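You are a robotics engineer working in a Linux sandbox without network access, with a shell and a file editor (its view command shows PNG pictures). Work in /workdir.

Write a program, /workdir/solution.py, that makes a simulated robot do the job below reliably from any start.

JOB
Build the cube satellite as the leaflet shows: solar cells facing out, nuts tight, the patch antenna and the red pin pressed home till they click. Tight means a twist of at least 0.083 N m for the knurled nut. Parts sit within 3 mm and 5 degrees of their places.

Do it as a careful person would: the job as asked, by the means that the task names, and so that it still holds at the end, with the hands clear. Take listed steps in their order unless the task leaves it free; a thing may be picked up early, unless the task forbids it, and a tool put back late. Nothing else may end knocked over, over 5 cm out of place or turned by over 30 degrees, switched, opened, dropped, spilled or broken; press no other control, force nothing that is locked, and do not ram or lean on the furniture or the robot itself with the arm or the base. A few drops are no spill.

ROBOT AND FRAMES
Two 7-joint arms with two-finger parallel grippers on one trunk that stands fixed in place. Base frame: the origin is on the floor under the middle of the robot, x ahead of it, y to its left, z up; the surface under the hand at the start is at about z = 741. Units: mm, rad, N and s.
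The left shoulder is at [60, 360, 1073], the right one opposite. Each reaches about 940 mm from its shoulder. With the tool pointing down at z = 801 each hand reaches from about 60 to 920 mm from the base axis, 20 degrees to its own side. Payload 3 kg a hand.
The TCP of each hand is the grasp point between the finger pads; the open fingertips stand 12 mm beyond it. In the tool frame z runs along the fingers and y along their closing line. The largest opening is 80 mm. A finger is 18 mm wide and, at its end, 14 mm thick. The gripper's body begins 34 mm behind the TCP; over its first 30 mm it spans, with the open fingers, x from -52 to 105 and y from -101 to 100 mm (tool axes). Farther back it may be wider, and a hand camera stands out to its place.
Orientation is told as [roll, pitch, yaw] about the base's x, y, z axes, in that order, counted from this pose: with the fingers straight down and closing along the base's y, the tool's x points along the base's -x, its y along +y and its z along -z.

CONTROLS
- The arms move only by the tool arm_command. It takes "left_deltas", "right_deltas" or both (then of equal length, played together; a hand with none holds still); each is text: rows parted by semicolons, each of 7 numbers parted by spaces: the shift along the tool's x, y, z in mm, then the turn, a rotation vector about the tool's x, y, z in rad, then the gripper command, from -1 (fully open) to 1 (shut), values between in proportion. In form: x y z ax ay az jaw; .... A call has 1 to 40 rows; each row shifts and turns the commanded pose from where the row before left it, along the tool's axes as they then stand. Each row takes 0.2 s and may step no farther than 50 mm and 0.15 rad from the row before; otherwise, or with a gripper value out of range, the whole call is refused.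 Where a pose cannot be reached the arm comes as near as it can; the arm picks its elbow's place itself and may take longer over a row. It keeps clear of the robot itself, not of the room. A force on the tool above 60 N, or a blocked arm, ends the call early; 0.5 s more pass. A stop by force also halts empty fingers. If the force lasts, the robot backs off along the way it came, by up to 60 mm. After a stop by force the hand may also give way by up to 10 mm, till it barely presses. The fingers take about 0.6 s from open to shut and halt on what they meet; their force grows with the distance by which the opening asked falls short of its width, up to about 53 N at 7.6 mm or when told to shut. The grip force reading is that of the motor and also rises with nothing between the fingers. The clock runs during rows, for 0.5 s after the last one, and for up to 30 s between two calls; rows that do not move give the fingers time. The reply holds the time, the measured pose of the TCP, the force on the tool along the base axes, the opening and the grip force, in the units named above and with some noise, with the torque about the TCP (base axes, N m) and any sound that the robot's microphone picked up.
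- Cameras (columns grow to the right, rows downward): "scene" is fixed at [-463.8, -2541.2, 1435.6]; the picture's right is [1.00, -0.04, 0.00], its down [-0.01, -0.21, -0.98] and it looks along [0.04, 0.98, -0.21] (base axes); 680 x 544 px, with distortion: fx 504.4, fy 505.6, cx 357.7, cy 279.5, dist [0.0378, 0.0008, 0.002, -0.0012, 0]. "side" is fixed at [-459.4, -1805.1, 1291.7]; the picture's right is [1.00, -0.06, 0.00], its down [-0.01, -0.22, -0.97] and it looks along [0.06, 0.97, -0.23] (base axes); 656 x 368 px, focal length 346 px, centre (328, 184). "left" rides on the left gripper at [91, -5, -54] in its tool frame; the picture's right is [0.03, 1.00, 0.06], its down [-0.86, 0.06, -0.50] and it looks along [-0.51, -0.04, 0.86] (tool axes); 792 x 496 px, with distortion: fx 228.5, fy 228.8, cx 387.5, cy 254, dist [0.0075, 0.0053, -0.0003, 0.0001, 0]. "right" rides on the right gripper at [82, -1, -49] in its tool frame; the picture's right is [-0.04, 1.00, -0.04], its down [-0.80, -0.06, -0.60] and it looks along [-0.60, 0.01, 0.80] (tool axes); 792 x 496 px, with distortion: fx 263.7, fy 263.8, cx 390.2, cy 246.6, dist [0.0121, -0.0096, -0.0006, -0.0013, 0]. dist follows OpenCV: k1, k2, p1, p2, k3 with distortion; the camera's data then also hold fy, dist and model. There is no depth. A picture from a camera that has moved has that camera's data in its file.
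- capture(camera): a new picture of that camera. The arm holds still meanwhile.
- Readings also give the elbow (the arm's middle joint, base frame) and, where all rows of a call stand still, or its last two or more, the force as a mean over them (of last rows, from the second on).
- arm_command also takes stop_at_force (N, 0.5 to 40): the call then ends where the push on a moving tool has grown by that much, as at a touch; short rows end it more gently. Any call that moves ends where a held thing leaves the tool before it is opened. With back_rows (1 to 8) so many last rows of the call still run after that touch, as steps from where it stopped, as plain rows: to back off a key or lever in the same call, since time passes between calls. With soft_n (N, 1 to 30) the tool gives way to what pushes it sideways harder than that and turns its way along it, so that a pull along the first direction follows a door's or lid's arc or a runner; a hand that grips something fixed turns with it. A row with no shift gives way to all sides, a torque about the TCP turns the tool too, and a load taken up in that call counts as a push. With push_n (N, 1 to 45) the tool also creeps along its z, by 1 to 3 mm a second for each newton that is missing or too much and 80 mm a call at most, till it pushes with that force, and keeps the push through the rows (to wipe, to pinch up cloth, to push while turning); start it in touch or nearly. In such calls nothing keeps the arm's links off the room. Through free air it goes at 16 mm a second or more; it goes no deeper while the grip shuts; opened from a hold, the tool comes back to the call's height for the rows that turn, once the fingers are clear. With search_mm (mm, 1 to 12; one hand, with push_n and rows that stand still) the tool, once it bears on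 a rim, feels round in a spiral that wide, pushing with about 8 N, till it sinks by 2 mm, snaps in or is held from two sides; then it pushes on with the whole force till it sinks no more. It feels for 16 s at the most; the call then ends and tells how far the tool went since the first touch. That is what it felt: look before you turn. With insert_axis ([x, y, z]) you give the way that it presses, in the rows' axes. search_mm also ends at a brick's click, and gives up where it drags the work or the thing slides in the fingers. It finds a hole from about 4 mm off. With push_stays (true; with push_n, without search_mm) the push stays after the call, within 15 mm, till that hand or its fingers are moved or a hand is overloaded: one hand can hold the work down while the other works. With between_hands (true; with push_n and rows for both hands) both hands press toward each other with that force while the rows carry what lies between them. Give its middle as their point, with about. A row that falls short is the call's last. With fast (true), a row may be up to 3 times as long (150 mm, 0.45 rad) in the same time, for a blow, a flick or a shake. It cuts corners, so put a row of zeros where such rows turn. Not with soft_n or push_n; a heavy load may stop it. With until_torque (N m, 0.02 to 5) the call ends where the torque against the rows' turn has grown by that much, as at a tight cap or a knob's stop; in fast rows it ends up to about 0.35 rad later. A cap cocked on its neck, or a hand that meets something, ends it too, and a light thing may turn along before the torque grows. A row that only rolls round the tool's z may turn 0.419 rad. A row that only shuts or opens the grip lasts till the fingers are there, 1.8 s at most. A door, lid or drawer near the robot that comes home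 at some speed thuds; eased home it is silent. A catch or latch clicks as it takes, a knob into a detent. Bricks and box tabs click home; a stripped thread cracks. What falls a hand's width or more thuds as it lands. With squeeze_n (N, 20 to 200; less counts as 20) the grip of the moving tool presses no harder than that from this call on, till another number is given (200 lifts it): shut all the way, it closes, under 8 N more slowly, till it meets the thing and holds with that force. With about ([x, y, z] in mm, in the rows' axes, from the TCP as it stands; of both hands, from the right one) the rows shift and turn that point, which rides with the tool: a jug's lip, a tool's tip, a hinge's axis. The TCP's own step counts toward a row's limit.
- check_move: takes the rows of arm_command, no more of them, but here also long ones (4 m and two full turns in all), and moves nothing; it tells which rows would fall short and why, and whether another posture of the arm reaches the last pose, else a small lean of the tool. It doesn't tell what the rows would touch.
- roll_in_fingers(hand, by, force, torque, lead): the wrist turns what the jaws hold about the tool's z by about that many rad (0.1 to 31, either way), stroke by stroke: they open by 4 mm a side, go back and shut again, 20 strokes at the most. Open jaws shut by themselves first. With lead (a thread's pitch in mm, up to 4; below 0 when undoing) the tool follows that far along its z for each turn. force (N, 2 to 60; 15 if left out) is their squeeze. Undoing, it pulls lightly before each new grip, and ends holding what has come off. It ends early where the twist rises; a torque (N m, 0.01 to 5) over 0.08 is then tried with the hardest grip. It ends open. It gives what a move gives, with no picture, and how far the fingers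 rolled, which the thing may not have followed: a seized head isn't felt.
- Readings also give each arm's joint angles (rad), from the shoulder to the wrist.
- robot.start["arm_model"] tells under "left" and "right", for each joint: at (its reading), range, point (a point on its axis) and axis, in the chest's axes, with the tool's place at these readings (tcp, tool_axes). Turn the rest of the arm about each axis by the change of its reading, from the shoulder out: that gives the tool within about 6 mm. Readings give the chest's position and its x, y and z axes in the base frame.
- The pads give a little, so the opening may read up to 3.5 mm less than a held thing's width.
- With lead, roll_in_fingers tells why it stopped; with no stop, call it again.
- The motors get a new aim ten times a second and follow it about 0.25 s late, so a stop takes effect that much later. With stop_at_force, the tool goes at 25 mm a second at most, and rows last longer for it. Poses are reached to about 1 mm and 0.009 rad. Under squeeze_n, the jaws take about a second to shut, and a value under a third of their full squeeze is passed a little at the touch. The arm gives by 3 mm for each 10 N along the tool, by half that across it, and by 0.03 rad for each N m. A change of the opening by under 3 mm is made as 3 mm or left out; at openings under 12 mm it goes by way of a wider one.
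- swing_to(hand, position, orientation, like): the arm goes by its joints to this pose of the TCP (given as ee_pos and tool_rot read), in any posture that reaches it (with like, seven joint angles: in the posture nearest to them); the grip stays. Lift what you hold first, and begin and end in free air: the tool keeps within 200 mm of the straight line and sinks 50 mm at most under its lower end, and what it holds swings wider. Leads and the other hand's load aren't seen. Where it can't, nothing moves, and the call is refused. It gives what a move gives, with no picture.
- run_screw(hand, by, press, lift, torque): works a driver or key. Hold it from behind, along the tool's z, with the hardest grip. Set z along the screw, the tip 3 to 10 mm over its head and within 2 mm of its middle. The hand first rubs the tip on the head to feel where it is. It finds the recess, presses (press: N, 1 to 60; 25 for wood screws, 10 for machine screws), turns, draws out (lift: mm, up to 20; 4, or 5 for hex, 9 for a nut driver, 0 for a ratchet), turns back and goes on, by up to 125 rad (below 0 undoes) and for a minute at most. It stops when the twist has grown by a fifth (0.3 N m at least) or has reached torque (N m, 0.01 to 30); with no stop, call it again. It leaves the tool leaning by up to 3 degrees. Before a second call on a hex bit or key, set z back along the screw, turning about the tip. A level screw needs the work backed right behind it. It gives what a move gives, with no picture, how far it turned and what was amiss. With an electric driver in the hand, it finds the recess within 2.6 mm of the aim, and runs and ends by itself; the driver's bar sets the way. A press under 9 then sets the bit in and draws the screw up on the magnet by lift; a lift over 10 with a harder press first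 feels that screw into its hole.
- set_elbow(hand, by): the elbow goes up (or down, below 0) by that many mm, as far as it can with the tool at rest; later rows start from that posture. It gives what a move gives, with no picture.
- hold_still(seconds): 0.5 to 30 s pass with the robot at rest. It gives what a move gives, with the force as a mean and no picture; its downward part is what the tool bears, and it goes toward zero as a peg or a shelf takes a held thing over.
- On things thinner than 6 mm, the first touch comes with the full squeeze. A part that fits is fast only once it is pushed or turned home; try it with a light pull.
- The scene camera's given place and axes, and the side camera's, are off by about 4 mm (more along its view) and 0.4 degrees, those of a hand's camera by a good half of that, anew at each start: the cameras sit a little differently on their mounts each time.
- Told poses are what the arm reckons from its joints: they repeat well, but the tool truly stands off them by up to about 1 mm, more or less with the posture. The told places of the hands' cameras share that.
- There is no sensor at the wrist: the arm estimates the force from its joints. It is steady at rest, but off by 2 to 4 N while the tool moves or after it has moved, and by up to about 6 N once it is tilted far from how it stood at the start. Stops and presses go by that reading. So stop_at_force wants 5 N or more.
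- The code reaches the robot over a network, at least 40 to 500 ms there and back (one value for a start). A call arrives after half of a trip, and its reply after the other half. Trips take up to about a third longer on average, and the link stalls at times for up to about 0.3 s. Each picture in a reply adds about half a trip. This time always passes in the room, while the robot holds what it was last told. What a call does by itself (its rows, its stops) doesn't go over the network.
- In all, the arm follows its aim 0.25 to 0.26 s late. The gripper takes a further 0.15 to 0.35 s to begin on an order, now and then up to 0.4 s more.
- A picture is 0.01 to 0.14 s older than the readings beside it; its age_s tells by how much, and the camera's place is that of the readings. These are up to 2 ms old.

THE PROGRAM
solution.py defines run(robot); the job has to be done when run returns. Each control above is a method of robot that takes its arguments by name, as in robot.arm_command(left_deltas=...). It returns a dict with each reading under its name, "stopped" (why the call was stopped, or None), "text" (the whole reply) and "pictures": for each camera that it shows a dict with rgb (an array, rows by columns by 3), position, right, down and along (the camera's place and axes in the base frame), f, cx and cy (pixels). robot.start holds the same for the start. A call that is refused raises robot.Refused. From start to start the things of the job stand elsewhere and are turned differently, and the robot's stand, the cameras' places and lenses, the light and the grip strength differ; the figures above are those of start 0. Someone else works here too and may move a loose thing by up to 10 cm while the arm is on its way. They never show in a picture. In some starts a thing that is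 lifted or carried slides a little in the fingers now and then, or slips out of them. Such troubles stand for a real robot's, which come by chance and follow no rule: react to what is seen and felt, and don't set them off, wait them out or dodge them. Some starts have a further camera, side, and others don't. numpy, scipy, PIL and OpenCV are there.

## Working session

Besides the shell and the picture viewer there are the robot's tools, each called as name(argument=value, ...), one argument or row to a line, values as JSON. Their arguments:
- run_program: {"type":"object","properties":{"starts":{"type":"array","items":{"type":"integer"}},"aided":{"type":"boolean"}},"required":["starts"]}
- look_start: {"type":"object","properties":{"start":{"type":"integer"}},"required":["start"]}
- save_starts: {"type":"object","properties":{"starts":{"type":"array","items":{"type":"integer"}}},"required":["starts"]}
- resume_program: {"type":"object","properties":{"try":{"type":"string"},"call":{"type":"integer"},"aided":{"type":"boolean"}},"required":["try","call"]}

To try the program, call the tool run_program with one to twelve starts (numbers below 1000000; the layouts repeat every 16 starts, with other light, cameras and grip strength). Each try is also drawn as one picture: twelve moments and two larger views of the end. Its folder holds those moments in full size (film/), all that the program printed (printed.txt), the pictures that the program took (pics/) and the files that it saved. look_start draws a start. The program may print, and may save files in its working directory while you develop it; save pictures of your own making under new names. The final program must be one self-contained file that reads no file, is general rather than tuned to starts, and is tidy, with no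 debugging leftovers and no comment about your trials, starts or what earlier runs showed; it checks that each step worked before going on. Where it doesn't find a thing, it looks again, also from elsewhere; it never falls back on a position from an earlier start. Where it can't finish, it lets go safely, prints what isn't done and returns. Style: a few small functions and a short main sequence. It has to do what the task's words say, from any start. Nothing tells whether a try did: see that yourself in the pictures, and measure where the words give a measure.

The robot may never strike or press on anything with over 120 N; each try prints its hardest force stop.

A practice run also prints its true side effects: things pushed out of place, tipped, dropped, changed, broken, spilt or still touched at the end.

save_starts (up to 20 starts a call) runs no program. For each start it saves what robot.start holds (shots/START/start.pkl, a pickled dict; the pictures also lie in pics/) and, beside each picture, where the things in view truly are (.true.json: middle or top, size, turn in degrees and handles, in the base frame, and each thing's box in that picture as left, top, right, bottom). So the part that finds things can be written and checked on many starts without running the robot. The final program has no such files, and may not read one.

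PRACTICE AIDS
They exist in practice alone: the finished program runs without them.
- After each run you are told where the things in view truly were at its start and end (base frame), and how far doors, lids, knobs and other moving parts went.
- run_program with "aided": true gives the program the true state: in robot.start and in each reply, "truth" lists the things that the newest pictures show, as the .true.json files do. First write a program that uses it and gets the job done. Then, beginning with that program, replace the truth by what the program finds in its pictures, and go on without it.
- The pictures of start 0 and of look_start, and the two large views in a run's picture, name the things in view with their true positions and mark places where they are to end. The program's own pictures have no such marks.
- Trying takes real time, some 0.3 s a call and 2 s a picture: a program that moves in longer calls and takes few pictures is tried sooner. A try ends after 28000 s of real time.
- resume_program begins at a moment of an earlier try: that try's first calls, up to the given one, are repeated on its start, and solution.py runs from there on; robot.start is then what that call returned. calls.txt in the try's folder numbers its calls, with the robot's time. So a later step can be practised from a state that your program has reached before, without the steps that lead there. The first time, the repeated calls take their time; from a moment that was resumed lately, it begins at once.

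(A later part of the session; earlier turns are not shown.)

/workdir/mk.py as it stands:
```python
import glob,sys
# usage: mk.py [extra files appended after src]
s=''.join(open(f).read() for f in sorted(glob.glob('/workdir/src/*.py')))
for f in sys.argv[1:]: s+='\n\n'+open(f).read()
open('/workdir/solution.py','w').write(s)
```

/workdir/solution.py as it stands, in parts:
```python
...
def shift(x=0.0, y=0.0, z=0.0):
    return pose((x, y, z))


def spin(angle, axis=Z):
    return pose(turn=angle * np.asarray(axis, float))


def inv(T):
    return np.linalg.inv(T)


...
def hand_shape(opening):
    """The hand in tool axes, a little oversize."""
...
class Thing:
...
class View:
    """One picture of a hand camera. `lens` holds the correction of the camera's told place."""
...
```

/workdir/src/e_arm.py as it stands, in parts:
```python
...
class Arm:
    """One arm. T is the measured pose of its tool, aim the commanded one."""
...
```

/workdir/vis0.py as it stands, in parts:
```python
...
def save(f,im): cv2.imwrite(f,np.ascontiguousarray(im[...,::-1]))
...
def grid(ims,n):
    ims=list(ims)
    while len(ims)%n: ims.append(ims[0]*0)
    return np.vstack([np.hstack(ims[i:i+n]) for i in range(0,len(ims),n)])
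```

run_program(
  starts=[17,18],
  aided=true,
)

```text
start 17: the program ran to its end; ended at 59 s after 39 calls; force stops 0; side effects: none; picture: runs/008_start17/film.png
truly, at the start (base frame, mm): satellite frame middle [641.0, 29.0, 812.0], turned -172.0 degrees; battery board middle [814.0, 366.0, 768.0], turned 49.0 degrees; spacer bar middle [734.0, -138.0, 767.0], turned -72.0 degrees; spacer bar middle [743.0, -183.0, 767.0], turned -98.0 degrees; computer board middle [777.0, 506.0, 768.0], turned -169.0 degrees; spacer bar middle [782.0, -231.0, 767.0], turned 111.0 degrees; spacer bar middle [769.0, -269.0, 767.0], turned 128.0 degrees; radio board middle [700.0, 311.0, 761.0], turned -114.0 degrees; antenna deck middle [670.0, 446.0, 777.0], turned -69.0 degrees; solar panel middle [798.0, 31.0, 800.0], turned -86.0 degrees; solar panel middle [832.0, 33.0, 800.0], turned -86.0 degrees; solar panel middle [866.0, 35.0, 800.0], turned -86.0 degrees; solar panel middle [901.0, 37.0, 800.0], turned -86.0 degrees; knurled nut middle [680.0, -147.0, 761.0], turned -99.0 degrees; knurled nut middle [670.0, -204.0, 761.0], turned -104.0 degrees; knurled nut middle [704.0, -237.0, 761.0], turned 151.0 degrees
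truly, at the end (base frame, mm): satellite frame middle [641.0, 29.0, 812.0], turned -172.0 degrees; battery board middle [814.0, 366.0, 768.0], turned 49.0 degrees; spacer bar middle [734.0, -138.0, 767.0], turned -72.0 degrees; spacer bar middle [743.0, -183.0, 767.0], turned -98.0 degrees; computer board middle [777.0, 506.0, 768.0], turned -169.0 degrees; spacer bar middle [782.0, -231.0, 767.0], turned 111.0 degrees; spacer bar middle [769.0, -269.0, 767.0], turned 128.0 degrees; radio board middle [700.0, 311.0, 761.0], turned -114.0 degrees; antenna deck middle [670.0, 446.0, 777.0], turned -69.0 degrees; solar panel middle [798.0, 31.0, 800.0], turned -86.0 degrees; solar panel middle [832.0, 33.0, 800.0], turned -86.0 degrees; solar panel middle [866.0, 35.0, 800.0], turned -86.0 degrees; solar panel middle [901.0, 37.0, 800.0], turned -86.0 degrees; knurled nut middle [680.0, -147.0, 761.0], turned -99.0 degrees; knurled nut middle [670.0, -204.0, 761.0], turned -104.0 degrees; knurled nut middle [704.0, -237.0, 761.0], turned 151.0 degrees
done 58.6

start 18: the program ran to its end; ended at 78 s after 39 calls; force stops 0; side effects: none; picture: runs/008_start18/film.png
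truly, at the start (base frame, mm): satellite frame middle [837.0, 9.0, 797.0], turned -30.0 degrees; battery board middle [873.0, 294.0, 754.0], turned -13.0 degrees; spacer bar middle [809.0, -275.0, 753.0], turned 68.0 degrees; spacer bar middle [810.0, -304.0, 753.0], turned -116.0 degrees; computer board middle [857.0, 419.0, 754.0], turned -151.0 degrees; spacer bar middle [815.0, -338.0, 753.0], turned -109.0 degrees; spacer bar middle [800.0, -401.0, 753.0], turned -147.0 degrees; radio board middle [770.0, 246.0, 747.0], turned 104.0 degrees; antenna deck middle [741.0, 400.0, 763.0], turned 93.0 degrees; solar panel middle [707.0, -152.0, 785.0], turned -100.0 degrees; solar panel middle [740.0, -158.0, 785.0], turned -100.0 degrees; solar panel middle [773.0, -164.0, 785.0], turned -100.0 degrees; solar panel middle [806.0, -169.0, 785.0], turned -100.0 degrees; knurled nut middle [749.0, -239.0, 748.0], turned 167.0 degrees; knurled nut middle [711.0, -315.0, 748.0], turned -73.0 degrees; knurled nut middle [736.0, -338.0, 748.0], turned 24.0 degrees
truly, at the end (base frame, mm): satellite frame middle [837.0, 9.0, 797.0], turned -30.0 degrees; battery board middle [873.0, 294.0, 754.0], turned -13.0 degrees; spacer bar middle [809.0, -275.0, 753.0], turned 68.0 degrees; spacer bar middle [810.0, -304.0, 753.0], turned -116.0 degrees; computer board middle [857.0, 419.0, 754.0], turned -151.0 degrees; spacer bar middle [815.0, -338.0, 753.0], turned -109.0 degrees; spacer bar middle [800.0, -401.0, 753.0], turned -147.0 degrees; radio board middle [770.0, 246.0, 747.0], turned 104.0 degrees; antenna deck middle [741.0, 400.0, 763.0], turned 93.0 degrees; solar panel middle [707.0, -152.0, 785.0], turned -100.0 degrees; solar panel middle [740.0, -158.0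, 785.0], turned -100.0 degrees; solar panel middle [773.0, -164.0, 785.0], turned -100.0 degrees; solar panel middle [806.0, -169.0, 785.0], turned -100.0 degrees; knurled nut middle [749.0, -239.0, 748.0], turned 167.0 degrees; knurled nut middle [711.0, -315.0, 748.0], turned -73.0 degrees; knurled nut middle [736.0, -338.0, 748.0], turned 24.0 degrees
done 77.4
```

```bash
cd /workdir && python3 - <<'E'
from dev import *
ims=[]
for n in (17,18):
    d=pickle.load(open(f'runs/008_start{n}/data.pkl','rb'))
    ims+=[d['pics'][k]['rgb'][::-1,::-1] for k in('left_leaf','left_side','right_mid')]
save('v/t.png',grid([ims[i] for i in(0,3,1,4,2,5)],2))
E
```

```text
(no output)
```

View /workdir/v/t.png

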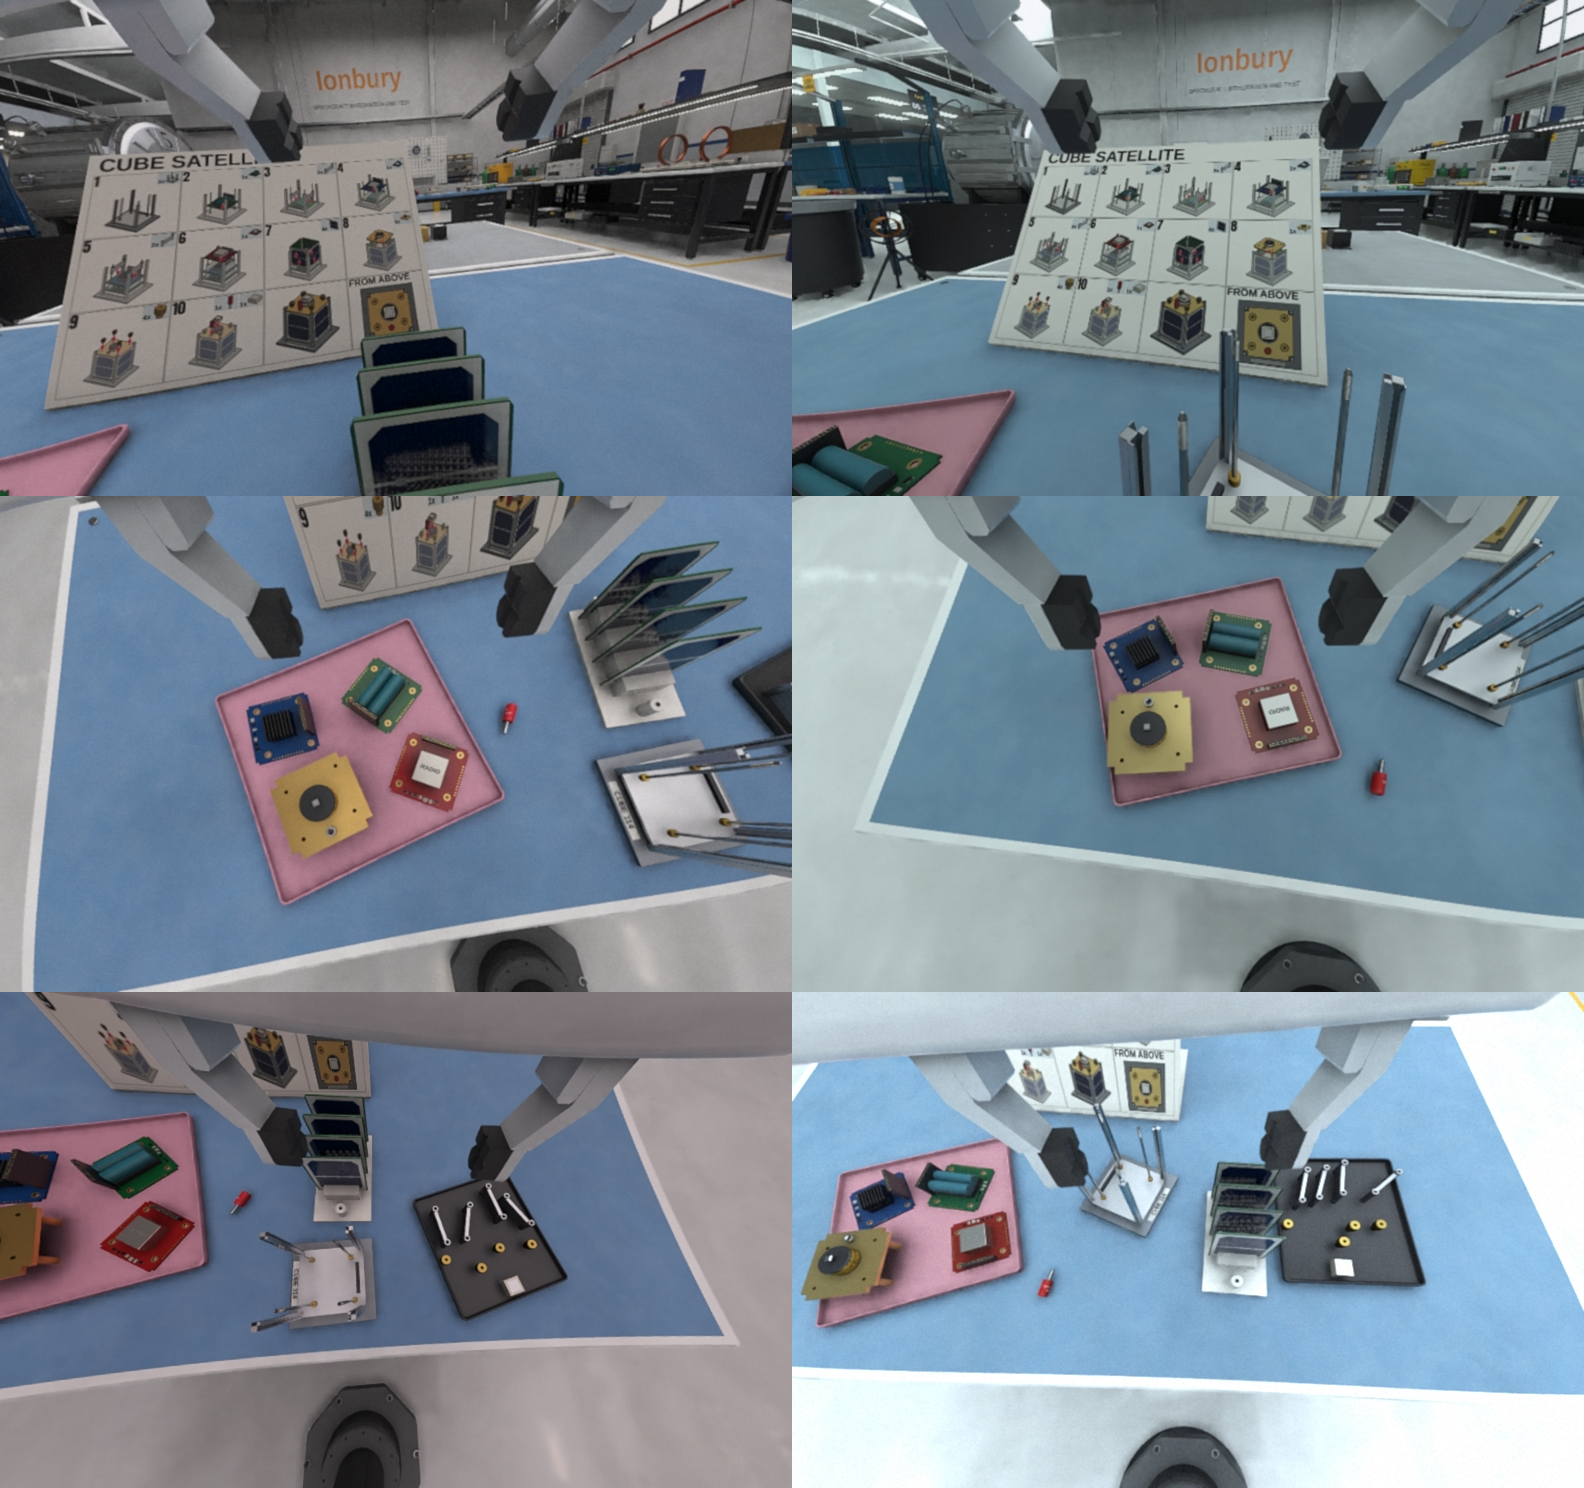

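run_program(
  starts=[19,20,21,22,23,24,25,27,28,29,30,31],
  aided=true,
)

```text
start 19: the program ran to its end; ended at 59 s after 39 calls; force stops 0; side effects: none; picture: runs/009_start19/film.png
truly, at the start (base frame, mm): satellite frame middle [782.0, 80.0, 809.0], turned -107.0 degrees; battery board middle [788.0, -414.0, 765.0], turned -172.0 degrees; spacer bar middle [792.0, 275.0, 765.0], turned 147.0 degrees; spacer bar middle [755.0, 303.0, 765.0], turned -180.0 degrees; computer board middle [789.0, -287.0, 765.0], turned 130.0 degrees; spacer bar middle [713.0, 297.0, 765.0], turned -21.0 degrees; spacer bar middle [659.0, 287.0, 765.0], turned -180.0 degrees; radio board middle [646.0, -399.0, 759.0], turned -42.0 degrees; antenna deck middle [668.0, -274.0, 775.0], turned -93.0 degrees; solar panel middle [732.0, -65.0, 797.0], turned -101.0 degrees; solar panel middle [765.0, -72.0, 797.0], turned -101.0 degrees; solar panel middle [798.0, -79.0, 797.0], turned -101.0 degrees; solar panel middle [831.0, -85.0, 797.0], turned -101.0 degrees; knurled nut middle [800.0, 349.0, 760.0], turned 58.0 degrees; knurled nut middle [753.0, 365.0, 760.0], turned -104.0 degrees; knurled nut middle [700.0, 354.0, 760.0], turned -12.0 degrees
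truly, at the end (base frame, mm): satellite frame middle [782.0, 80.0, 809.0], turned -107.0 degrees; battery board middle [788.0, -414.0, 765.0], turned -172.0 degrees; spacer bar middle [792.0, 275.0, 765.0], turned 147.0 degrees; spacer bar middle [755.0, 303.0, 765.0], turned -180.0 degrees; computer board middle [789.0, -287.0, 765.0], turned 130.0 degrees; spacer bar middle [713.0, 297.0, 765.0], turned -21.0 degrees; spacer bar middle [659.0, 287.0, 765.0], turned -180.0 degrees; radio board middle [646.0, -399.0, 759.0], turned -42.0 degrees; antenna deck middle [668.0, -274.0, 775.0], turned -93.0 degrees; solar panel middle [732.0, -65.0, 797.0], turned -101.0 degrees; solar panel middle [765.0, -72.0, 797.0], turned -101.0 degrees; solar panel middle [798.0, -79.0, 797.0], turned -101.0 degrees; solar panel middle [831.0, -85.0, 797.0], turned -101.0 degrees; knurled nut middle [800.0, 349.0, 760.0], turned 58.0 degrees; knurled nut middle [753.0, 365.0, 760.0], turned -104.0 degrees; knurled nut middle [700.0, 354.0, 760.0], turned -12.0 degrees
done 58.9

start 20: the program ran to its end; ended at 61 s after 39 calls; force stops 0; side effects: none; picture: runs/009_start20/film.png
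truly, at the start (base frame, mm): satellite frame middle [668.0, 68.0, 792.0], turned 22.0 degrees; battery board middle [735.0, 299.0, 750.0], turned 101.0 degrees; spacer bar middle [765.0, -185.0, 749.0], turned 128.0 degrees; spacer bar middle [769.0, -242.0, 749.0], turned -1.0 degrees; computer board middle [724.0, 412.0, 750.0], turned -169.0 degrees; spacer bar middle [831.0, -268.0, 749.0], turned 130.0 degrees; spacer bar middle [861.0, -296.0, 749.0], turned 105.0 degrees; radio board middle [598.0, 287.0, 743.0], turned 76.0 degrees; antenna deck middle [600.0, 404.0, 759.0], turned 51.0 degrees; solar panel middle [752.0, -47.0, 781.0], turned -73.0 degrees; solar panel middle [784.0, -38.0, 781.0], turned -73.0 degrees; solar panel middle [815.0, -28.0, 781.0], turned -73.0 degrees; solar panel middle [846.0, -19.0, 781.0], turned -73.0 degrees; knurled nut middle [722.0, -246.0, 744.0], turned 103.0 degrees; knurled nut middle [740.0, -301.0, 744.0], turned -123.0 degrees; knurled nut middle [767.0, -337.0, 744.0], turned 2.0 degrees
truly, at the end (base frame, mm): satellite frame middle [668.0, 68.0, 792.0], turned 22.0 degrees; battery board middle [735.0, 299.0, 750.0], turned 101.0 degrees; spacer bar middle [765.0, -185.0, 749.0], turned 128.0 degrees; spacer bar middle [769.0, -242.0, 749.0], turned -1.0 degrees; computer board middle [724.0, 412.0, 750.0], turned -169.0 degrees; spacer bar middle [831.0, -268.0, 749.0], turned 130.0 degrees; spacer bar middle [861.0, -296.0, 749.0], turned 105.0 degrees; radio board middle [598.0, 287.0, 743.0], turned 76.0 degrees; antenna deck middle [600.0, 404.0, 759.0], turned 51.0 degrees; solar panel middle [752.0, -47.0, 781.0], turned -73.0 degrees; solar panel middle [784.0, -38.0, 781.0], turned -73.0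 degrees; solar panel middle [815.0, -28.0, 781.0], turned -73.0 degrees; solar panel middle [846.0, -19.0, 781.0], turned -73.0 degrees; knurled nut middle [722.0, -246.0, 744.0], turned 103.0 degrees; knurled nut middle [740.0, -301.0, 744.0], turned -123.0 degrees; knurled nut middle [767.0, -337.0, 744.0], turned 2.0 degrees
done 60.8

start 21: the program ran to its end; ended at 72 s after 39 calls; force stops 0; side effects: none; picture: runs/009_start21/film.png
truly, at the start (base frame, mm): satellite frame middle [705.0, 78.0, 812.0], turned -111.0 degrees; battery board middle [791.0, 274.0, 768.0], turned 91.0 degrees; spacer bar middle [780.0, -252.0, 767.0], turned 78.0 degrees; spacer bar middle [790.0, -285.0, 767.0], turned 88.0 degrees; computer board middle [646.0, 391.0, 768.0], turned -179.0 degrees; spacer bar middle [785.0, -324.0, 767.0], turned 73.0 degrees; spacer bar middle [800.0, -367.0, 767.0], turned 101.0 degrees; radio board middle [659.0, 270.0, 762.0], turned -27.0 degrees; antenna deck middle [771.0, 393.0, 778.0], turned 66.0 degrees; solar panel middle [761.0, -71.0, 801.0], turned -93.0 degrees; solar panel middle [795.0, -73.0, 801.0], turned -93.0 degrees; solar panel middle [829.0, -75.0, 801.0], turned -93.0 degrees; solar panel middle [863.0, -77.0, 801.0], turned -93.0 degrees; knurled nut middle [718.0, -216.0, 762.0], turned 132.0 degrees; knurled nut middle [700.0, -260.0, 762.0], turned 116.0 degrees; knurled nut middle [707.0, -307.0, 762.0], turned 43.0 degrees
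truly, at the end (base frame, mm): satellite frame middle [705.0, 78.0, 812.0], turned -111.0 degrees; battery board middle [791.0, 274.0, 768.0], turned 91.0 degrees; spacer bar middle [780.0, -252.0, 767.0], turned 78.0 degrees; spacer bar middle [790.0, -285.0, 767.0], turned 88.0 degrees; computer board middle [646.0, 391.0, 768.0], turned -179.0 degrees; spacer bar middle [785.0, -324.0, 767.0], turned 73.0 degrees; spacer bar middle [800.0, -367.0, 767.0], turned 101.0 degrees; radio board middle [659.0, 270.0, 762.0], turned -27.0 degrees; antenna deck middle [771.0, 393.0, 778.0], turned 66.0 degrees; solar panel middle [761.0, -71.0, 801.0], turned -93.0 degrees; solar panel middle [795.0, -73.0, 801.0], turned -93.0 degrees; solar panel middle [829.0, -75.0, 801.0], turned -93.0 degrees; solar panel middle [863.0, -77.0, 801.0], turned -93.0 degrees; knurled nut middle [718.0, -216.0, 762.0], turned 132.0 degrees; knurled nut middle [700.0, -260.0, 762.0], turned 116.0 degrees; knurled nut middle [707.0, -307.0, 762.0], turned 43.0 degrees
done 71.4

start 22: the program ran to its end; ended at 74 s after 39 calls; force stops 0; side effects: none; picture: runs/009_start22/film.png
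truly, at the start (base frame, mm): satellite frame middle [688.0, 39.0, 809.0], turned -88.0 degrees; battery board middle [886.0, 323.0, 767.0], turned -74.0 degrees; spacer bar middle [830.0, -350.0, 767.0], turned 102.0 degrees; spacer bar middle [809.0, -387.0, 767.0], turned 66.0 degrees; computer board middle [889.0, 186.0, 767.0], turned -55.0 degrees; spacer bar middle [782.0, -433.0, 767.0], turned -88.0 degrees; spacer bar middle [805.0, -471.0, 767.0], turned -55.0 degrees; radio board middle [747.0, 202.0, 761.0], turned -33.0 degrees; antenna deck middle [764.0, 367.0, 776.0], turned -2.0 degrees; solar panel middle [715.0, -170.0, 798.0], turned -94.0 degrees; solar panel middle [747.0, -172.0, 798.0], turned -94.0 degrees; solar panel middle [780.0, -174.0, 798.0], turned -94.0 degrees; solar panel middle [812.0, -177.0, 798.0], turned -94.0 degrees; knurled nut middle [762.0, -332.0, 762.0], turned -23.0 degrees; knurled nut middle [750.0, -363.0, 762.0], turned 69.0 degrees; knurled nut middle [737.0, -391.0, 762.0], turned 107.0 degrees
truly, at the end (base frame, mm): satellite frame middle [688.0, 39.0, 809.0], turned -88.0 degrees; battery board middle [886.0, 323.0, 767.0], turned -74.0 degrees; spacer bar middle [830.0, -350.0, 767.0], turned 102.0 degrees; spacer bar middle [809.0, -387.0, 767.0], turned 66.0 degrees; computer board middle [889.0, 186.0, 767.0], turned -55.0 degrees; spacer bar middle [782.0, -433.0, 767.0], turned -88.0 degrees; spacer bar middle [805.0, -471.0, 767.0], turned -55.0 degrees; radio board middle [747.0, 202.0, 761.0], turned -33.0 degrees; antenna deck middle [764.0, 367.0, 776.0], turned -2.0 degrees; solar panel middle [715.0, -170.0, 798.0], turned -94.0 degrees; solar panel middle [747.0, -172.0, 798.0],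 turned -94.0 degrees; solar panel middle [780.0, -174.0, 798.0], turned -94.0 degrees; solar panel middle [812.0, -177.0, 798.0], turned -94.0 degrees; knurled nut middle [762.0, -332.0, 762.0], turned -23.0 degrees; knurled nut middle [750.0, -363.0, 762.0], turned 69.0 degrees; knurled nut middle [737.0, -391.0, 762.0], turned 107.0 degrees
done 74.0

start 23: the program ran to its end; ended at 70 s after 39 calls; force stops 0; side effects: none; picture: runs/009_start23/film.png
truly, at the start (base frame, mm): satellite frame middle [631.0, -86.0, 799.0], turned 95.0 degrees; battery board middle [661.0, 323.0, 756.0], turned -1.0 degrees; spacer bar middle [772.0, -315.0, 756.0], turned -109.0 degrees; spacer bar middle [741.0, -334.0, 756.0], turned 54.0 degrees; computer board middle [814.0, 192.0, 756.0], turned 31.0 degrees; spacer bar middle [749.0, -372.0, 756.0], turned 87.0 degrees; spacer bar middle [734.0, -421.0, 756.0], turned 50.0 degrees; radio board middle [684.0, 164.0, 750.0], turned -176.0 degrees; antenna deck middle [790.0, 310.0, 765.0], turned 59.0 degrees; solar panel middle [816.0, -54.0, 787.0], turned -108.0 degrees; solar panel middle [847.0, -64.0, 787.0], turned -108.0 degrees; solar panel middle [878.0, -74.0, 787.0], turned -108.0 degrees; solar panel middle [910.0, -84.0, 787.0], turned -108.0 degrees; knurled nut middle [695.0, -298.0, 751.0], turned -40.0 degrees; knurled nut middle [669.0, -309.0, 751.0], turned -7.0 degrees; knurled nut middle [689.0, -363.0, 751.0], turned 106.0 degrees
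truly, at the end (base frame, mm): satellite frame middle [631.0, -86.0, 799.0], turned 95.0 degrees; battery board middle [661.0, 323.0, 756.0], turned -1.0 degrees; spacer bar middle [772.0, -315.0, 756.0], turned -109.0 degrees; spacer bar middle [741.0, -334.0, 756.0], turned 54.0 degrees; computer board middle [814.0, 192.0, 756.0], turned 31.0 degrees; spacer bar middle [749.0, -372.0, 756.0], turned 87.0 degrees; spacer bar middle [734.0, -421.0, 756.0], turned 50.0 degrees; radio board middle [684.0, 164.0, 750.0], turned -176.0 degrees; antenna deck middle [790.0, 310.0, 765.0], turned 59.0 degrees; solar panel middle [816.0, -54.0, 787.0], turned -108.0 degrees; solar panel middle [847.0, -64.0, 787.0], turned -108.0 degrees; solar panel middle [878.0, -74.0, 787.0], turned -108.0 degrees; solar panel middle [910.0, -84.0, 787.0], turned -108.0 degrees; knurled nut middle [695.0, -298.0, 751.0], turned -40.0 degrees; knurled nut middle [669.0, -309.0, 751.0], turned -7.0 degrees; knurled nut middle [689.0, -363.0, 751.0], turned 106.0 degrees
done 69.5

start 24: the program ran to its end; ended at 64 s after 39 calls; force stops 0; side effects: none; picture: runs/009_start24/film.png
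truly, at the start (base frame, mm): satellite frame middle [786.0, 24.0, 803.0], turned 88.0 degrees; battery board middle [777.0, 229.0, 758.0], turned 73.0 degrees; spacer bar middle [801.0, -257.0, 757.0], turned -72.0 degrees; spacer bar middle [798.0, -313.0, 757.0], turned 105.0 degrees; computer board middle [663.0, 411.0, 758.0], turned 68.0 degrees; spacer bar middle [765.0, -348.0, 757.0], turned 90.0 degrees; spacer bar middle [795.0, -393.0, 757.0], turned 80.0 degrees; radio board middle [627.0, 267.0, 751.0], turned 145.0 degrees; antenna deck middle [806.0, 380.0, 768.0], turned -101.0 degrees; solar panel middle [803.0, -131.0, 791.0], turned -69.0 degrees; solar panel middle [836.0, -119.0, 791.0], turned -69.0 degrees; solar panel middle [868.0, -107.0, 791.0], turned -69.0 degrees; solar panel middle [900.0, -94.0, 791.0], turned -69.0 degrees; knurled nut middle [730.0, -256.0, 752.0], turned 71.0 degrees; knurled nut middle [734.0, -292.0, 752.0], turned 123.0 degrees; knurled nut middle [707.0, -333.0, 752.0], turned -35.0 degrees
truly, at the end (base frame, mm): satellite frame middle [786.0, 24.0, 803.0], turned 88.0 degrees; battery board middle [777.0, 229.0, 758.0], turned 73.0 degrees; spacer bar middle [801.0, -257.0, 757.0], turned -72.0 degrees; spacer bar middle [798.0, -313.0, 757.0], turned 105.0 degrees; computer board middle [663.0, 411.0, 758.0], turned 68.0 degrees; spacer bar middle [765.0, -348.0, 757.0], turned 90.0 degrees; spacer bar middle [795.0, -393.0, 757.0], turned 80.0 degrees; radio board middle [627.0, 267.0, 751.0], turned 145.0 degrees; antenna deck middle [806.0, 380.0, 768.0], turned -101.0 degrees; solar panel middle [803.0, -131.0, 791.0], turned -69.0 degrees; solar panel middle [836.0, -119.0, 791.0], turned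 -69.0 degrees; solar panel middle [868.0, -107.0, 791.0], turned -69.0 degrees; solar panel middle [900.0, -94.0, 791.0], turned -69.0 degrees; knurled nut middle [730.0, -256.0, 752.0], turned 71.0 degrees; knurled nut middle [734.0, -292.0, 752.0], turned 123.0 degrees; knurled nut middle [707.0, -333.0, 752.0], turned -35.0 degrees
done 63.5

start 25: the program ran to its end; ended at 69 s after 39 calls; force stops 0; side effects: none; picture: runs/009_start25/film.png
truly, at the start (base frame, mm): satellite frame middle [668.0, -30.0, 799.0], turned -138.0 degrees; battery board middle [821.0, 232.0, 754.0], turned 103.0 degrees; spacer bar middle [851.0, -318.0, 753.0], turned 110.0 degrees; spacer bar middle [865.0, -360.0, 753.0], turned 91.0 degrees; computer board middle [688.0, 375.0, 754.0], turned -58.0 degrees; spacer bar middle [830.0, -399.0, 753.0], turned 89.0 degrees; spacer bar middle [822.0, -445.0, 753.0], turned 123.0 degrees; radio board middle [692.0, 229.0, 747.0], turned -86.0 degrees; antenna deck middle [846.0, 389.0, 764.0], turned -55.0 degrees; solar panel middle [804.0, -186.0, 787.0], turned -98.0 degrees; solar panel middle [839.0, -191.0, 787.0], turned -98.0 degrees; solar panel middle [873.0, -196.0, 787.0], turned -98.0 degrees; solar panel middle [907.0, -200.0, 787.0], turned -98.0 degrees; knurled nut middle [796.0, -293.0, 748.0], turned -28.0 degrees; knurled nut middle [767.0, -350.0, 748.0], turned 14.0 degrees; knurled nut middle [774.0, -399.0, 748.0], turned -45.0 degrees
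truly, at the end (base frame, mm): satellite frame middle [668.0, -30.0, 799.0], turned -138.0 degrees; battery board middle [821.0, 232.0, 754.0], turned 103.0 degrees; spacer bar middle [851.0, -318.0, 753.0], turned 110.0 degrees; spacer bar middle [865.0, -360.0, 753.0], turned 91.0 degrees; computer board middle [688.0, 375.0, 754.0], turned -58.0 degrees; spacer bar middle [830.0, -399.0, 753.0], turned 89.0 degrees; spacer bar middle [822.0, -445.0, 753.0], turned 123.0 degrees; radio board middle [692.0, 229.0, 747.0], turned -86.0 degrees; antenna deck middle [846.0, 389.0, 764.0], turned -55.0 degrees; solar panel middle [804.0, -186.0, 787.0], turned -98.0 degrees; solar panel middle [839.0, -191.0, 787.0], turned -98.0 degrees; solar panel middle [873.0, -196.0, 787.0], turned -98.0 degrees; solar panel middle [907.0, -200.0, 787.0], turned -98.0 degrees; knurled nut middle [796.0, -293.0, 748.0], turned -28.0 degrees; knurled nut middle [767.0, -350.0, 748.0], turned 14.0 degrees; knurled nut middle [774.0, -399.0, 748.0], turned -45.0 degrees
done 69.3

start 27: the program ran to its end; ended at 73 s after 39 calls; force stops 0; side effects: none; picture: runs/009_start27/film.png
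truly, at the start (base frame, mm): satellite frame middle [695.0, 53.0, 813.0], turned -28.0 degrees; battery board middle [675.0, 418.0, 768.0], turned 26.0 degrees; spacer bar middle [828.0, -247.0, 767.0], turned 86.0 degrees; spacer bar middle [860.0, -290.0, 767.0], turned -98.0 degrees; computer board middle [823.0, 264.0, 768.0], turned 37.0 degrees; spacer bar middle [851.0, -328.0, 767.0], turned -89.0 degrees; spacer bar middle [868.0, -370.0, 767.0], turned -113.0 degrees; radio board middle [686.0, 281.0, 761.0], turned -168.0 degrees; antenna deck middle [840.0, 411.0, 778.0], turned -49.0 degrees; solar panel middle [713.0, -125.0, 801.0], turned -88.0 degrees; solar panel middle [748.0, -124.0, 801.0], turned -88.0 degrees; solar panel middle [783.0, -123.0, 801.0], turned -88.0 degrees; solar panel middle [818.0, -121.0, 801.0], turned -88.0 degrees; knurled nut middle [766.0, -266.0, 761.0], turned -64.0 degrees; knurled nut middle [783.0, -302.0, 761.0], turned 151.0 degrees; knurled nut middle [775.0, -340.0, 761.0], turned -162.0 degrees
truly, at the end (base frame, mm): satellite frame middle [695.0, 53.0, 813.0], turned -28.0 degrees; battery board middle [675.0, 418.0, 768.0], turned 26.0 degrees; spacer bar middle [828.0, -247.0, 767.0], turned 86.0 degrees; spacer bar middle [860.0, -290.0, 767.0], turned -98.0 degrees; computer board middle [823.0, 264.0, 768.0], turned 37.0 degrees; spacer bar middle [851.0, -328.0, 767.0], turned -89.0 degrees; spacer bar middle [868.0, -370.0, 767.0], turned -113.0 degrees; radio board middle [686.0, 281.0, 761.0], turned -168.0 degrees; antenna deck middle [840.0, 411.0, 778.0], turned -49.0 degrees; solar panel middle [713.0, -125.0, 801.0], turned -88.0 degrees; solar panel middle [748.0, -124.0, 801.0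], turned -88.0 degrees; solar panel middle [783.0, -123.0, 801.0], turned -88.0 degrees; solar panel middle [818.0, -121.0, 801.0], turned -88.0 degrees; knurled nut middle [766.0, -266.0, 761.0], turned -64.0 degrees; knurled nut middle [783.0, -302.0, 761.0], turned 151.0 degrees; knurled nut middle [775.0, -340.0, 761.0], turned -162.0 degrees
done 72.5

start 28: the program ran to its end; ended at 60 s after 39 calls; force stops 0; side effects: none; picture: runs/009_start28/film.png
truly, at the start (base frame, mm): satellite frame middle [700.0, 77.0, 800.0], turned 110.0 degrees; battery board middle [750.0, 293.0, 756.0], turned -90.0 degrees; spacer bar middle [813.0, -236.0, 755.0], turned 102.0 degrees; spacer bar middle [858.0, -269.0, 755.0], turned 82.0 degrees; computer board middle [626.0, 449.0, 756.0], turned -60.0 degrees; spacer bar middle [843.0, -319.0, 755.0], turned 126.0 degrees; spacer bar middle [869.0, -365.0, 755.0], turned 118.0 degrees; radio board middle [604.0, 320.0, 749.0], turned 113.0 degrees; antenna deck middle [757.0, 460.0, 765.0], turned 153.0 degrees; solar panel middle [763.0, -67.0, 788.0], turned -98.0 degrees; solar panel middle [797.0, -72.0, 788.0], turned -98.0 degrees; solar panel middle [832.0, -76.0, 788.0], turned -98.0 degrees; solar panel middle [866.0, -81.0, 788.0], turned -98.0 degrees; knurled nut middle [760.0, -252.0, 749.0], turned 16.0 degrees; knurled nut middle [796.0, -302.0, 749.0], turned 113.0 degrees; knurled nut middle [794.0, -331.0, 749.0], turned 59.0 degrees
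truly, at the end (base frame, mm): satellite frame middle [700.0, 77.0, 800.0], turned 110.0 degrees; battery board middle [750.0, 293.0, 756.0], turned -90.0 degrees; spacer bar middle [813.0, -236.0, 755.0], turned 102.0 degrees; spacer bar middle [858.0, -269.0, 755.0], turned 82.0 degrees; computer board middle [626.0, 449.0, 756.0], turned -60.0 degrees; spacer bar middle [843.0, -319.0, 755.0], turned 126.0 degrees; spacer bar middle [869.0, -365.0, 755.0], turned 118.0 degrees; radio board middle [604.0, 320.0, 749.0], turned 113.0 degrees; antenna deck middle [757.0, 460.0, 765.0], turned 153.0 degrees; solar panel middle [763.0, -67.0, 788.0], turned -98.0 degrees; solar panel middle [797.0, -72.0, 788.0], turned -98.0 degrees; solar panel middle [832.0, -76.0, 788.0], turned -98.0 degrees; solar panel middle [866.0, -81.0, 788.0], turned -98.0 degrees; knurled nut middle [760.0, -252.0, 749.0], turned 16.0 degrees; knurled nut middle [796.0, -302.0, 749.0], turned 113.0 degrees; knurled nut middle [794.0, -331.0, 749.0], turned 59.0 degrees
done 59.8

start 29: the program ran to its end; ended at 67 s after 39 calls; force stops 0; side effects: none; picture: runs/009_start29/film.png
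truly, at the start (base frame, mm): satellite frame middle [630.0, -12.0, 794.0], turned -15.0 degrees; battery board middle [851.0, 212.0, 750.0], turned 99.0 degrees; spacer bar middle [789.0, -276.0, 749.0], turned 89.0 degrees; spacer bar middle [833.0, -306.0, 749.0], turned 101.0 degrees; computer board middle [708.0, 383.0, 750.0], turned -80.0 degrees; spacer bar middle [835.0, -357.0, 749.0], turned 118.0 degrees; spacer bar middle [834.0, -399.0, 749.0], turned -85.0 degrees; radio board middle [703.0, 221.0, 744.0], turned 138.0 degrees; antenna deck middle [857.0, 358.0, 760.0], turned 153.0 degrees; solar panel middle [798.0, -150.0, 783.0], turned -60.0 degrees; solar panel middle [828.0, -133.0, 783.0], turned -60.0 degrees; solar panel middle [858.0, -115.0, 783.0], turned -60.0 degrees; solar panel middle [886.0, -99.0, 783.0], turned -60.0 degrees; knurled nut middle [728.0, -277.0, 744.0], turned -3.0 degrees; knurled nut middle [727.0, -367.0, 744.0], turned -163.0 degrees; knurled nut middle [752.0, -407.0, 744.0], turned 170.0 degrees
truly, at the end (base frame, mm): satellite frame middle [630.0, -12.0, 794.0], turned -15.0 degrees; battery board middle [851.0, 212.0, 750.0], turned 99.0 degrees; spacer bar middle [789.0, -276.0, 749.0], turned 89.0 degrees; spacer bar middle [833.0, -306.0, 749.0], turned 101.0 degrees; computer board middle [708.0, 383.0, 750.0], turned -80.0 degrees; spacer bar middle [835.0, -357.0, 749.0], turned 118.0 degrees; spacer bar middle [834.0, -399.0, 749.0], turned -85.0 degrees; radio board middle [703.0, 221.0, 744.0], turned 138.0 degrees; antenna deck middle [857.0, 358.0, 760.0], turned 153.0 degrees; solar panel middle [798.0, -150.0, 783.0], turned -60.0 degrees; solar panel middle [828.0, -133.0, 783.0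], turned -60.0 degrees; solar panel middle [858.0, -115.0, 783.0], turned -60.0 degrees; solar panel middle [886.0, -99.0, 783.0], turned -60.0 degrees; knurled nut middle [728.0, -277.0, 744.0], turned -3.0 degrees; knurled nut middle [727.0, -367.0, 744.0], turned -163.0 degrees; knurled nut middle [752.0, -407.0, 744.0], turned 170.0 degrees
done 67.0

start 30: the program ran to its end; ended at 56 s after 39 calls; force stops 0; side effects: none; picture: runs/009_start30/film.png
truly, at the start (base frame, mm): satellite frame middle [885.0, -21.0, 809.0], turned 66.0 degrees; battery board middle [794.0, 177.0, 765.0], turned 82.0 degrees; spacer bar middle [779.0, -411.0, 764.0], turned 28.0 degrees; spacer bar middle [754.0, -445.0, 764.0], turned 39.0 degrees; computer board middle [667.0, 316.0, 765.0], turned -46.0 degrees; spacer bar middle [720.0, -463.0, 764.0], turned 15.0 degrees; spacer bar middle [680.0, -505.0, 764.0], turned 31.0 degrees; radio board middle [675.0, 188.0, 759.0], turned -54.0 degrees; antenna deck middle [812.0, 287.0, 775.0], turned -20.0 degrees; solar panel middle [773.0, -223.0, 797.0], turned -73.0 degrees; solar panel middle [806.0, -213.0, 797.0], turned -73.0 degrees; solar panel middle [838.0, -203.0, 797.0], turned -73.0 degrees; solar panel middle [870.0, -194.0, 797.0], turned -73.0 degrees; knurled nut middle [727.0, -387.0, 759.0], turned -116.0 degrees; knurled nut middle [703.0, -411.0, 759.0], turned -82.0 degrees; knurled nut middle [676.0, -404.0, 759.0], turned -70.0 degrees
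truly, at the end (base frame, mm): satellite frame middle [885.0, -21.0, 809.0], turned 66.0 degrees; battery board middle [794.0, 177.0, 765.0], turned 82.0 degrees; spacer bar middle [779.0, -411.0, 764.0], turned 28.0 degrees; spacer bar middle [754.0, -445.0, 764.0], turned 39.0 degrees; computer board middle [667.0, 316.0, 765.0], turned -46.0 degrees; spacer bar middle [720.0, -463.0, 764.0], turned 15.0 degrees; spacer bar middle [680.0, -505.0, 764.0], turned 31.0 degrees; radio board middle [675.0, 188.0, 759.0], turned -54.0 degrees; antenna deck middle [812.0, 287.0, 775.0], turned -20.0 degrees; solar panel middle [773.0, -223.0, 797.0], turned -73.0 degrees; solar panel middle [806.0, -213.0, 797.0], turned -73.0 degrees; solar panel middle [838.0, -203.0, 797.0], turned -73.0 degrees; solar panel middle [870.0, -194.0, 797.0], turned -73.0 degrees; knurled nut middle [727.0, -387.0, 759.0], turned -116.0 degrees; knurled nut middle [703.0, -411.0, 759.0], turned -82.0 degrees; knurled nut middle [676.0, -404.0, 759.0], turned -70.0 degrees
short left cal3 inf (np.float64(753.9399356369486), np.float64(0.013813450221045298)) None
short right cal3 inf (np.float64(745.9125844189206), np.float64(0.02524530500411981)) None
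done 55.9

start 31: the program ran to its end; ended at 67 s after 39 calls; force stops 0; side effects: none; picture: runs/009_start31/film.png
truly, at the start (base frame, mm): satellite frame middle [626.0, -137.0, 807.0], turned 1.0 degrees; battery board middle [845.0, -327.0, 763.0], turned 172.0 degrees; spacer bar middle [771.0, 307.0, 762.0], turned -80.0 degrees; spacer bar middle [821.0, 287.0, 762.0], turned 128.0 degrees; computer board middle [817.0, -501.0, 763.0], turned -97.0 degrees; spacer bar middle [854.0, 253.0, 762.0], turned 155.0 degrees; spacer bar middle [886.0, 213.0, 762.0], turned -5.0 degrees; radio board middle [708.0, -467.0, 757.0], turned -16.0 degrees; antenna deck middle [674.0, -326.0, 773.0], turned -41.0 degrees; solar panel middle [784.0, -123.0, 795.0], turned -97.0 degrees; solar panel middle [818.0, -127.0, 795.0], turned -97.0 degrees; solar panel middle [851.0, -131.0, 795.0], turned -97.0 degrees; solar panel middle [885.0, -135.0, 795.0], turned -97.0 degrees; knurled nut middle [727.0, 243.0, 757.0], turned -154.0 degrees; knurled nut middle [764.0, 208.0, 757.0], turned -17.0 degrees; knurled nut middle [786.0, 183.0, 757.0], turned 165.0 degrees
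truly, at the end (base frame, mm): satellite frame middle [626.0, -137.0, 807.0], turned 1.0 degrees; battery board middle [845.0, -327.0, 763.0], turned 172.0 degrees; spacer bar middle [771.0, 307.0, 762.0], turned -80.0 degrees; spacer bar middle [821.0, 287.0, 762.0], turned 128.0 degrees; computer board middle [817.0, -501.0, 763.0], turned -97.0 degrees; spacer bar middle [854.0, 253.0, 762.0], turned 155.0 degrees; spacer bar middle [886.0, 213.0, 762.0], turned -5.0 degrees; radio board middle [708.0, -467.0, 757.0], turned -16.0 degrees; antenna deck middle [674.0, -326.0, 773.0], turned -41.0 degrees; solar panel middle [784.0, -123.0, 795.0], turned -97.0 degrees; solar panel middle [818.0, -127.0, 795.0], turned -97.0 degrees; solar panel middle [851.0, -131.0, 795.0], turned -97.0 degrees; solar panel middle [885.0, -135.0, 795.0], turned -97.0 degrees; knurled nut middle [727.0, 243.0, 757.0], turned -154.0 degrees; knurled nut middle [764.0, 208.0, 757.0], turned -17.0 degrees; knurled nut middle [786.0, 183.0, 757.0], turned 165.0 degrees
done 66.9
```

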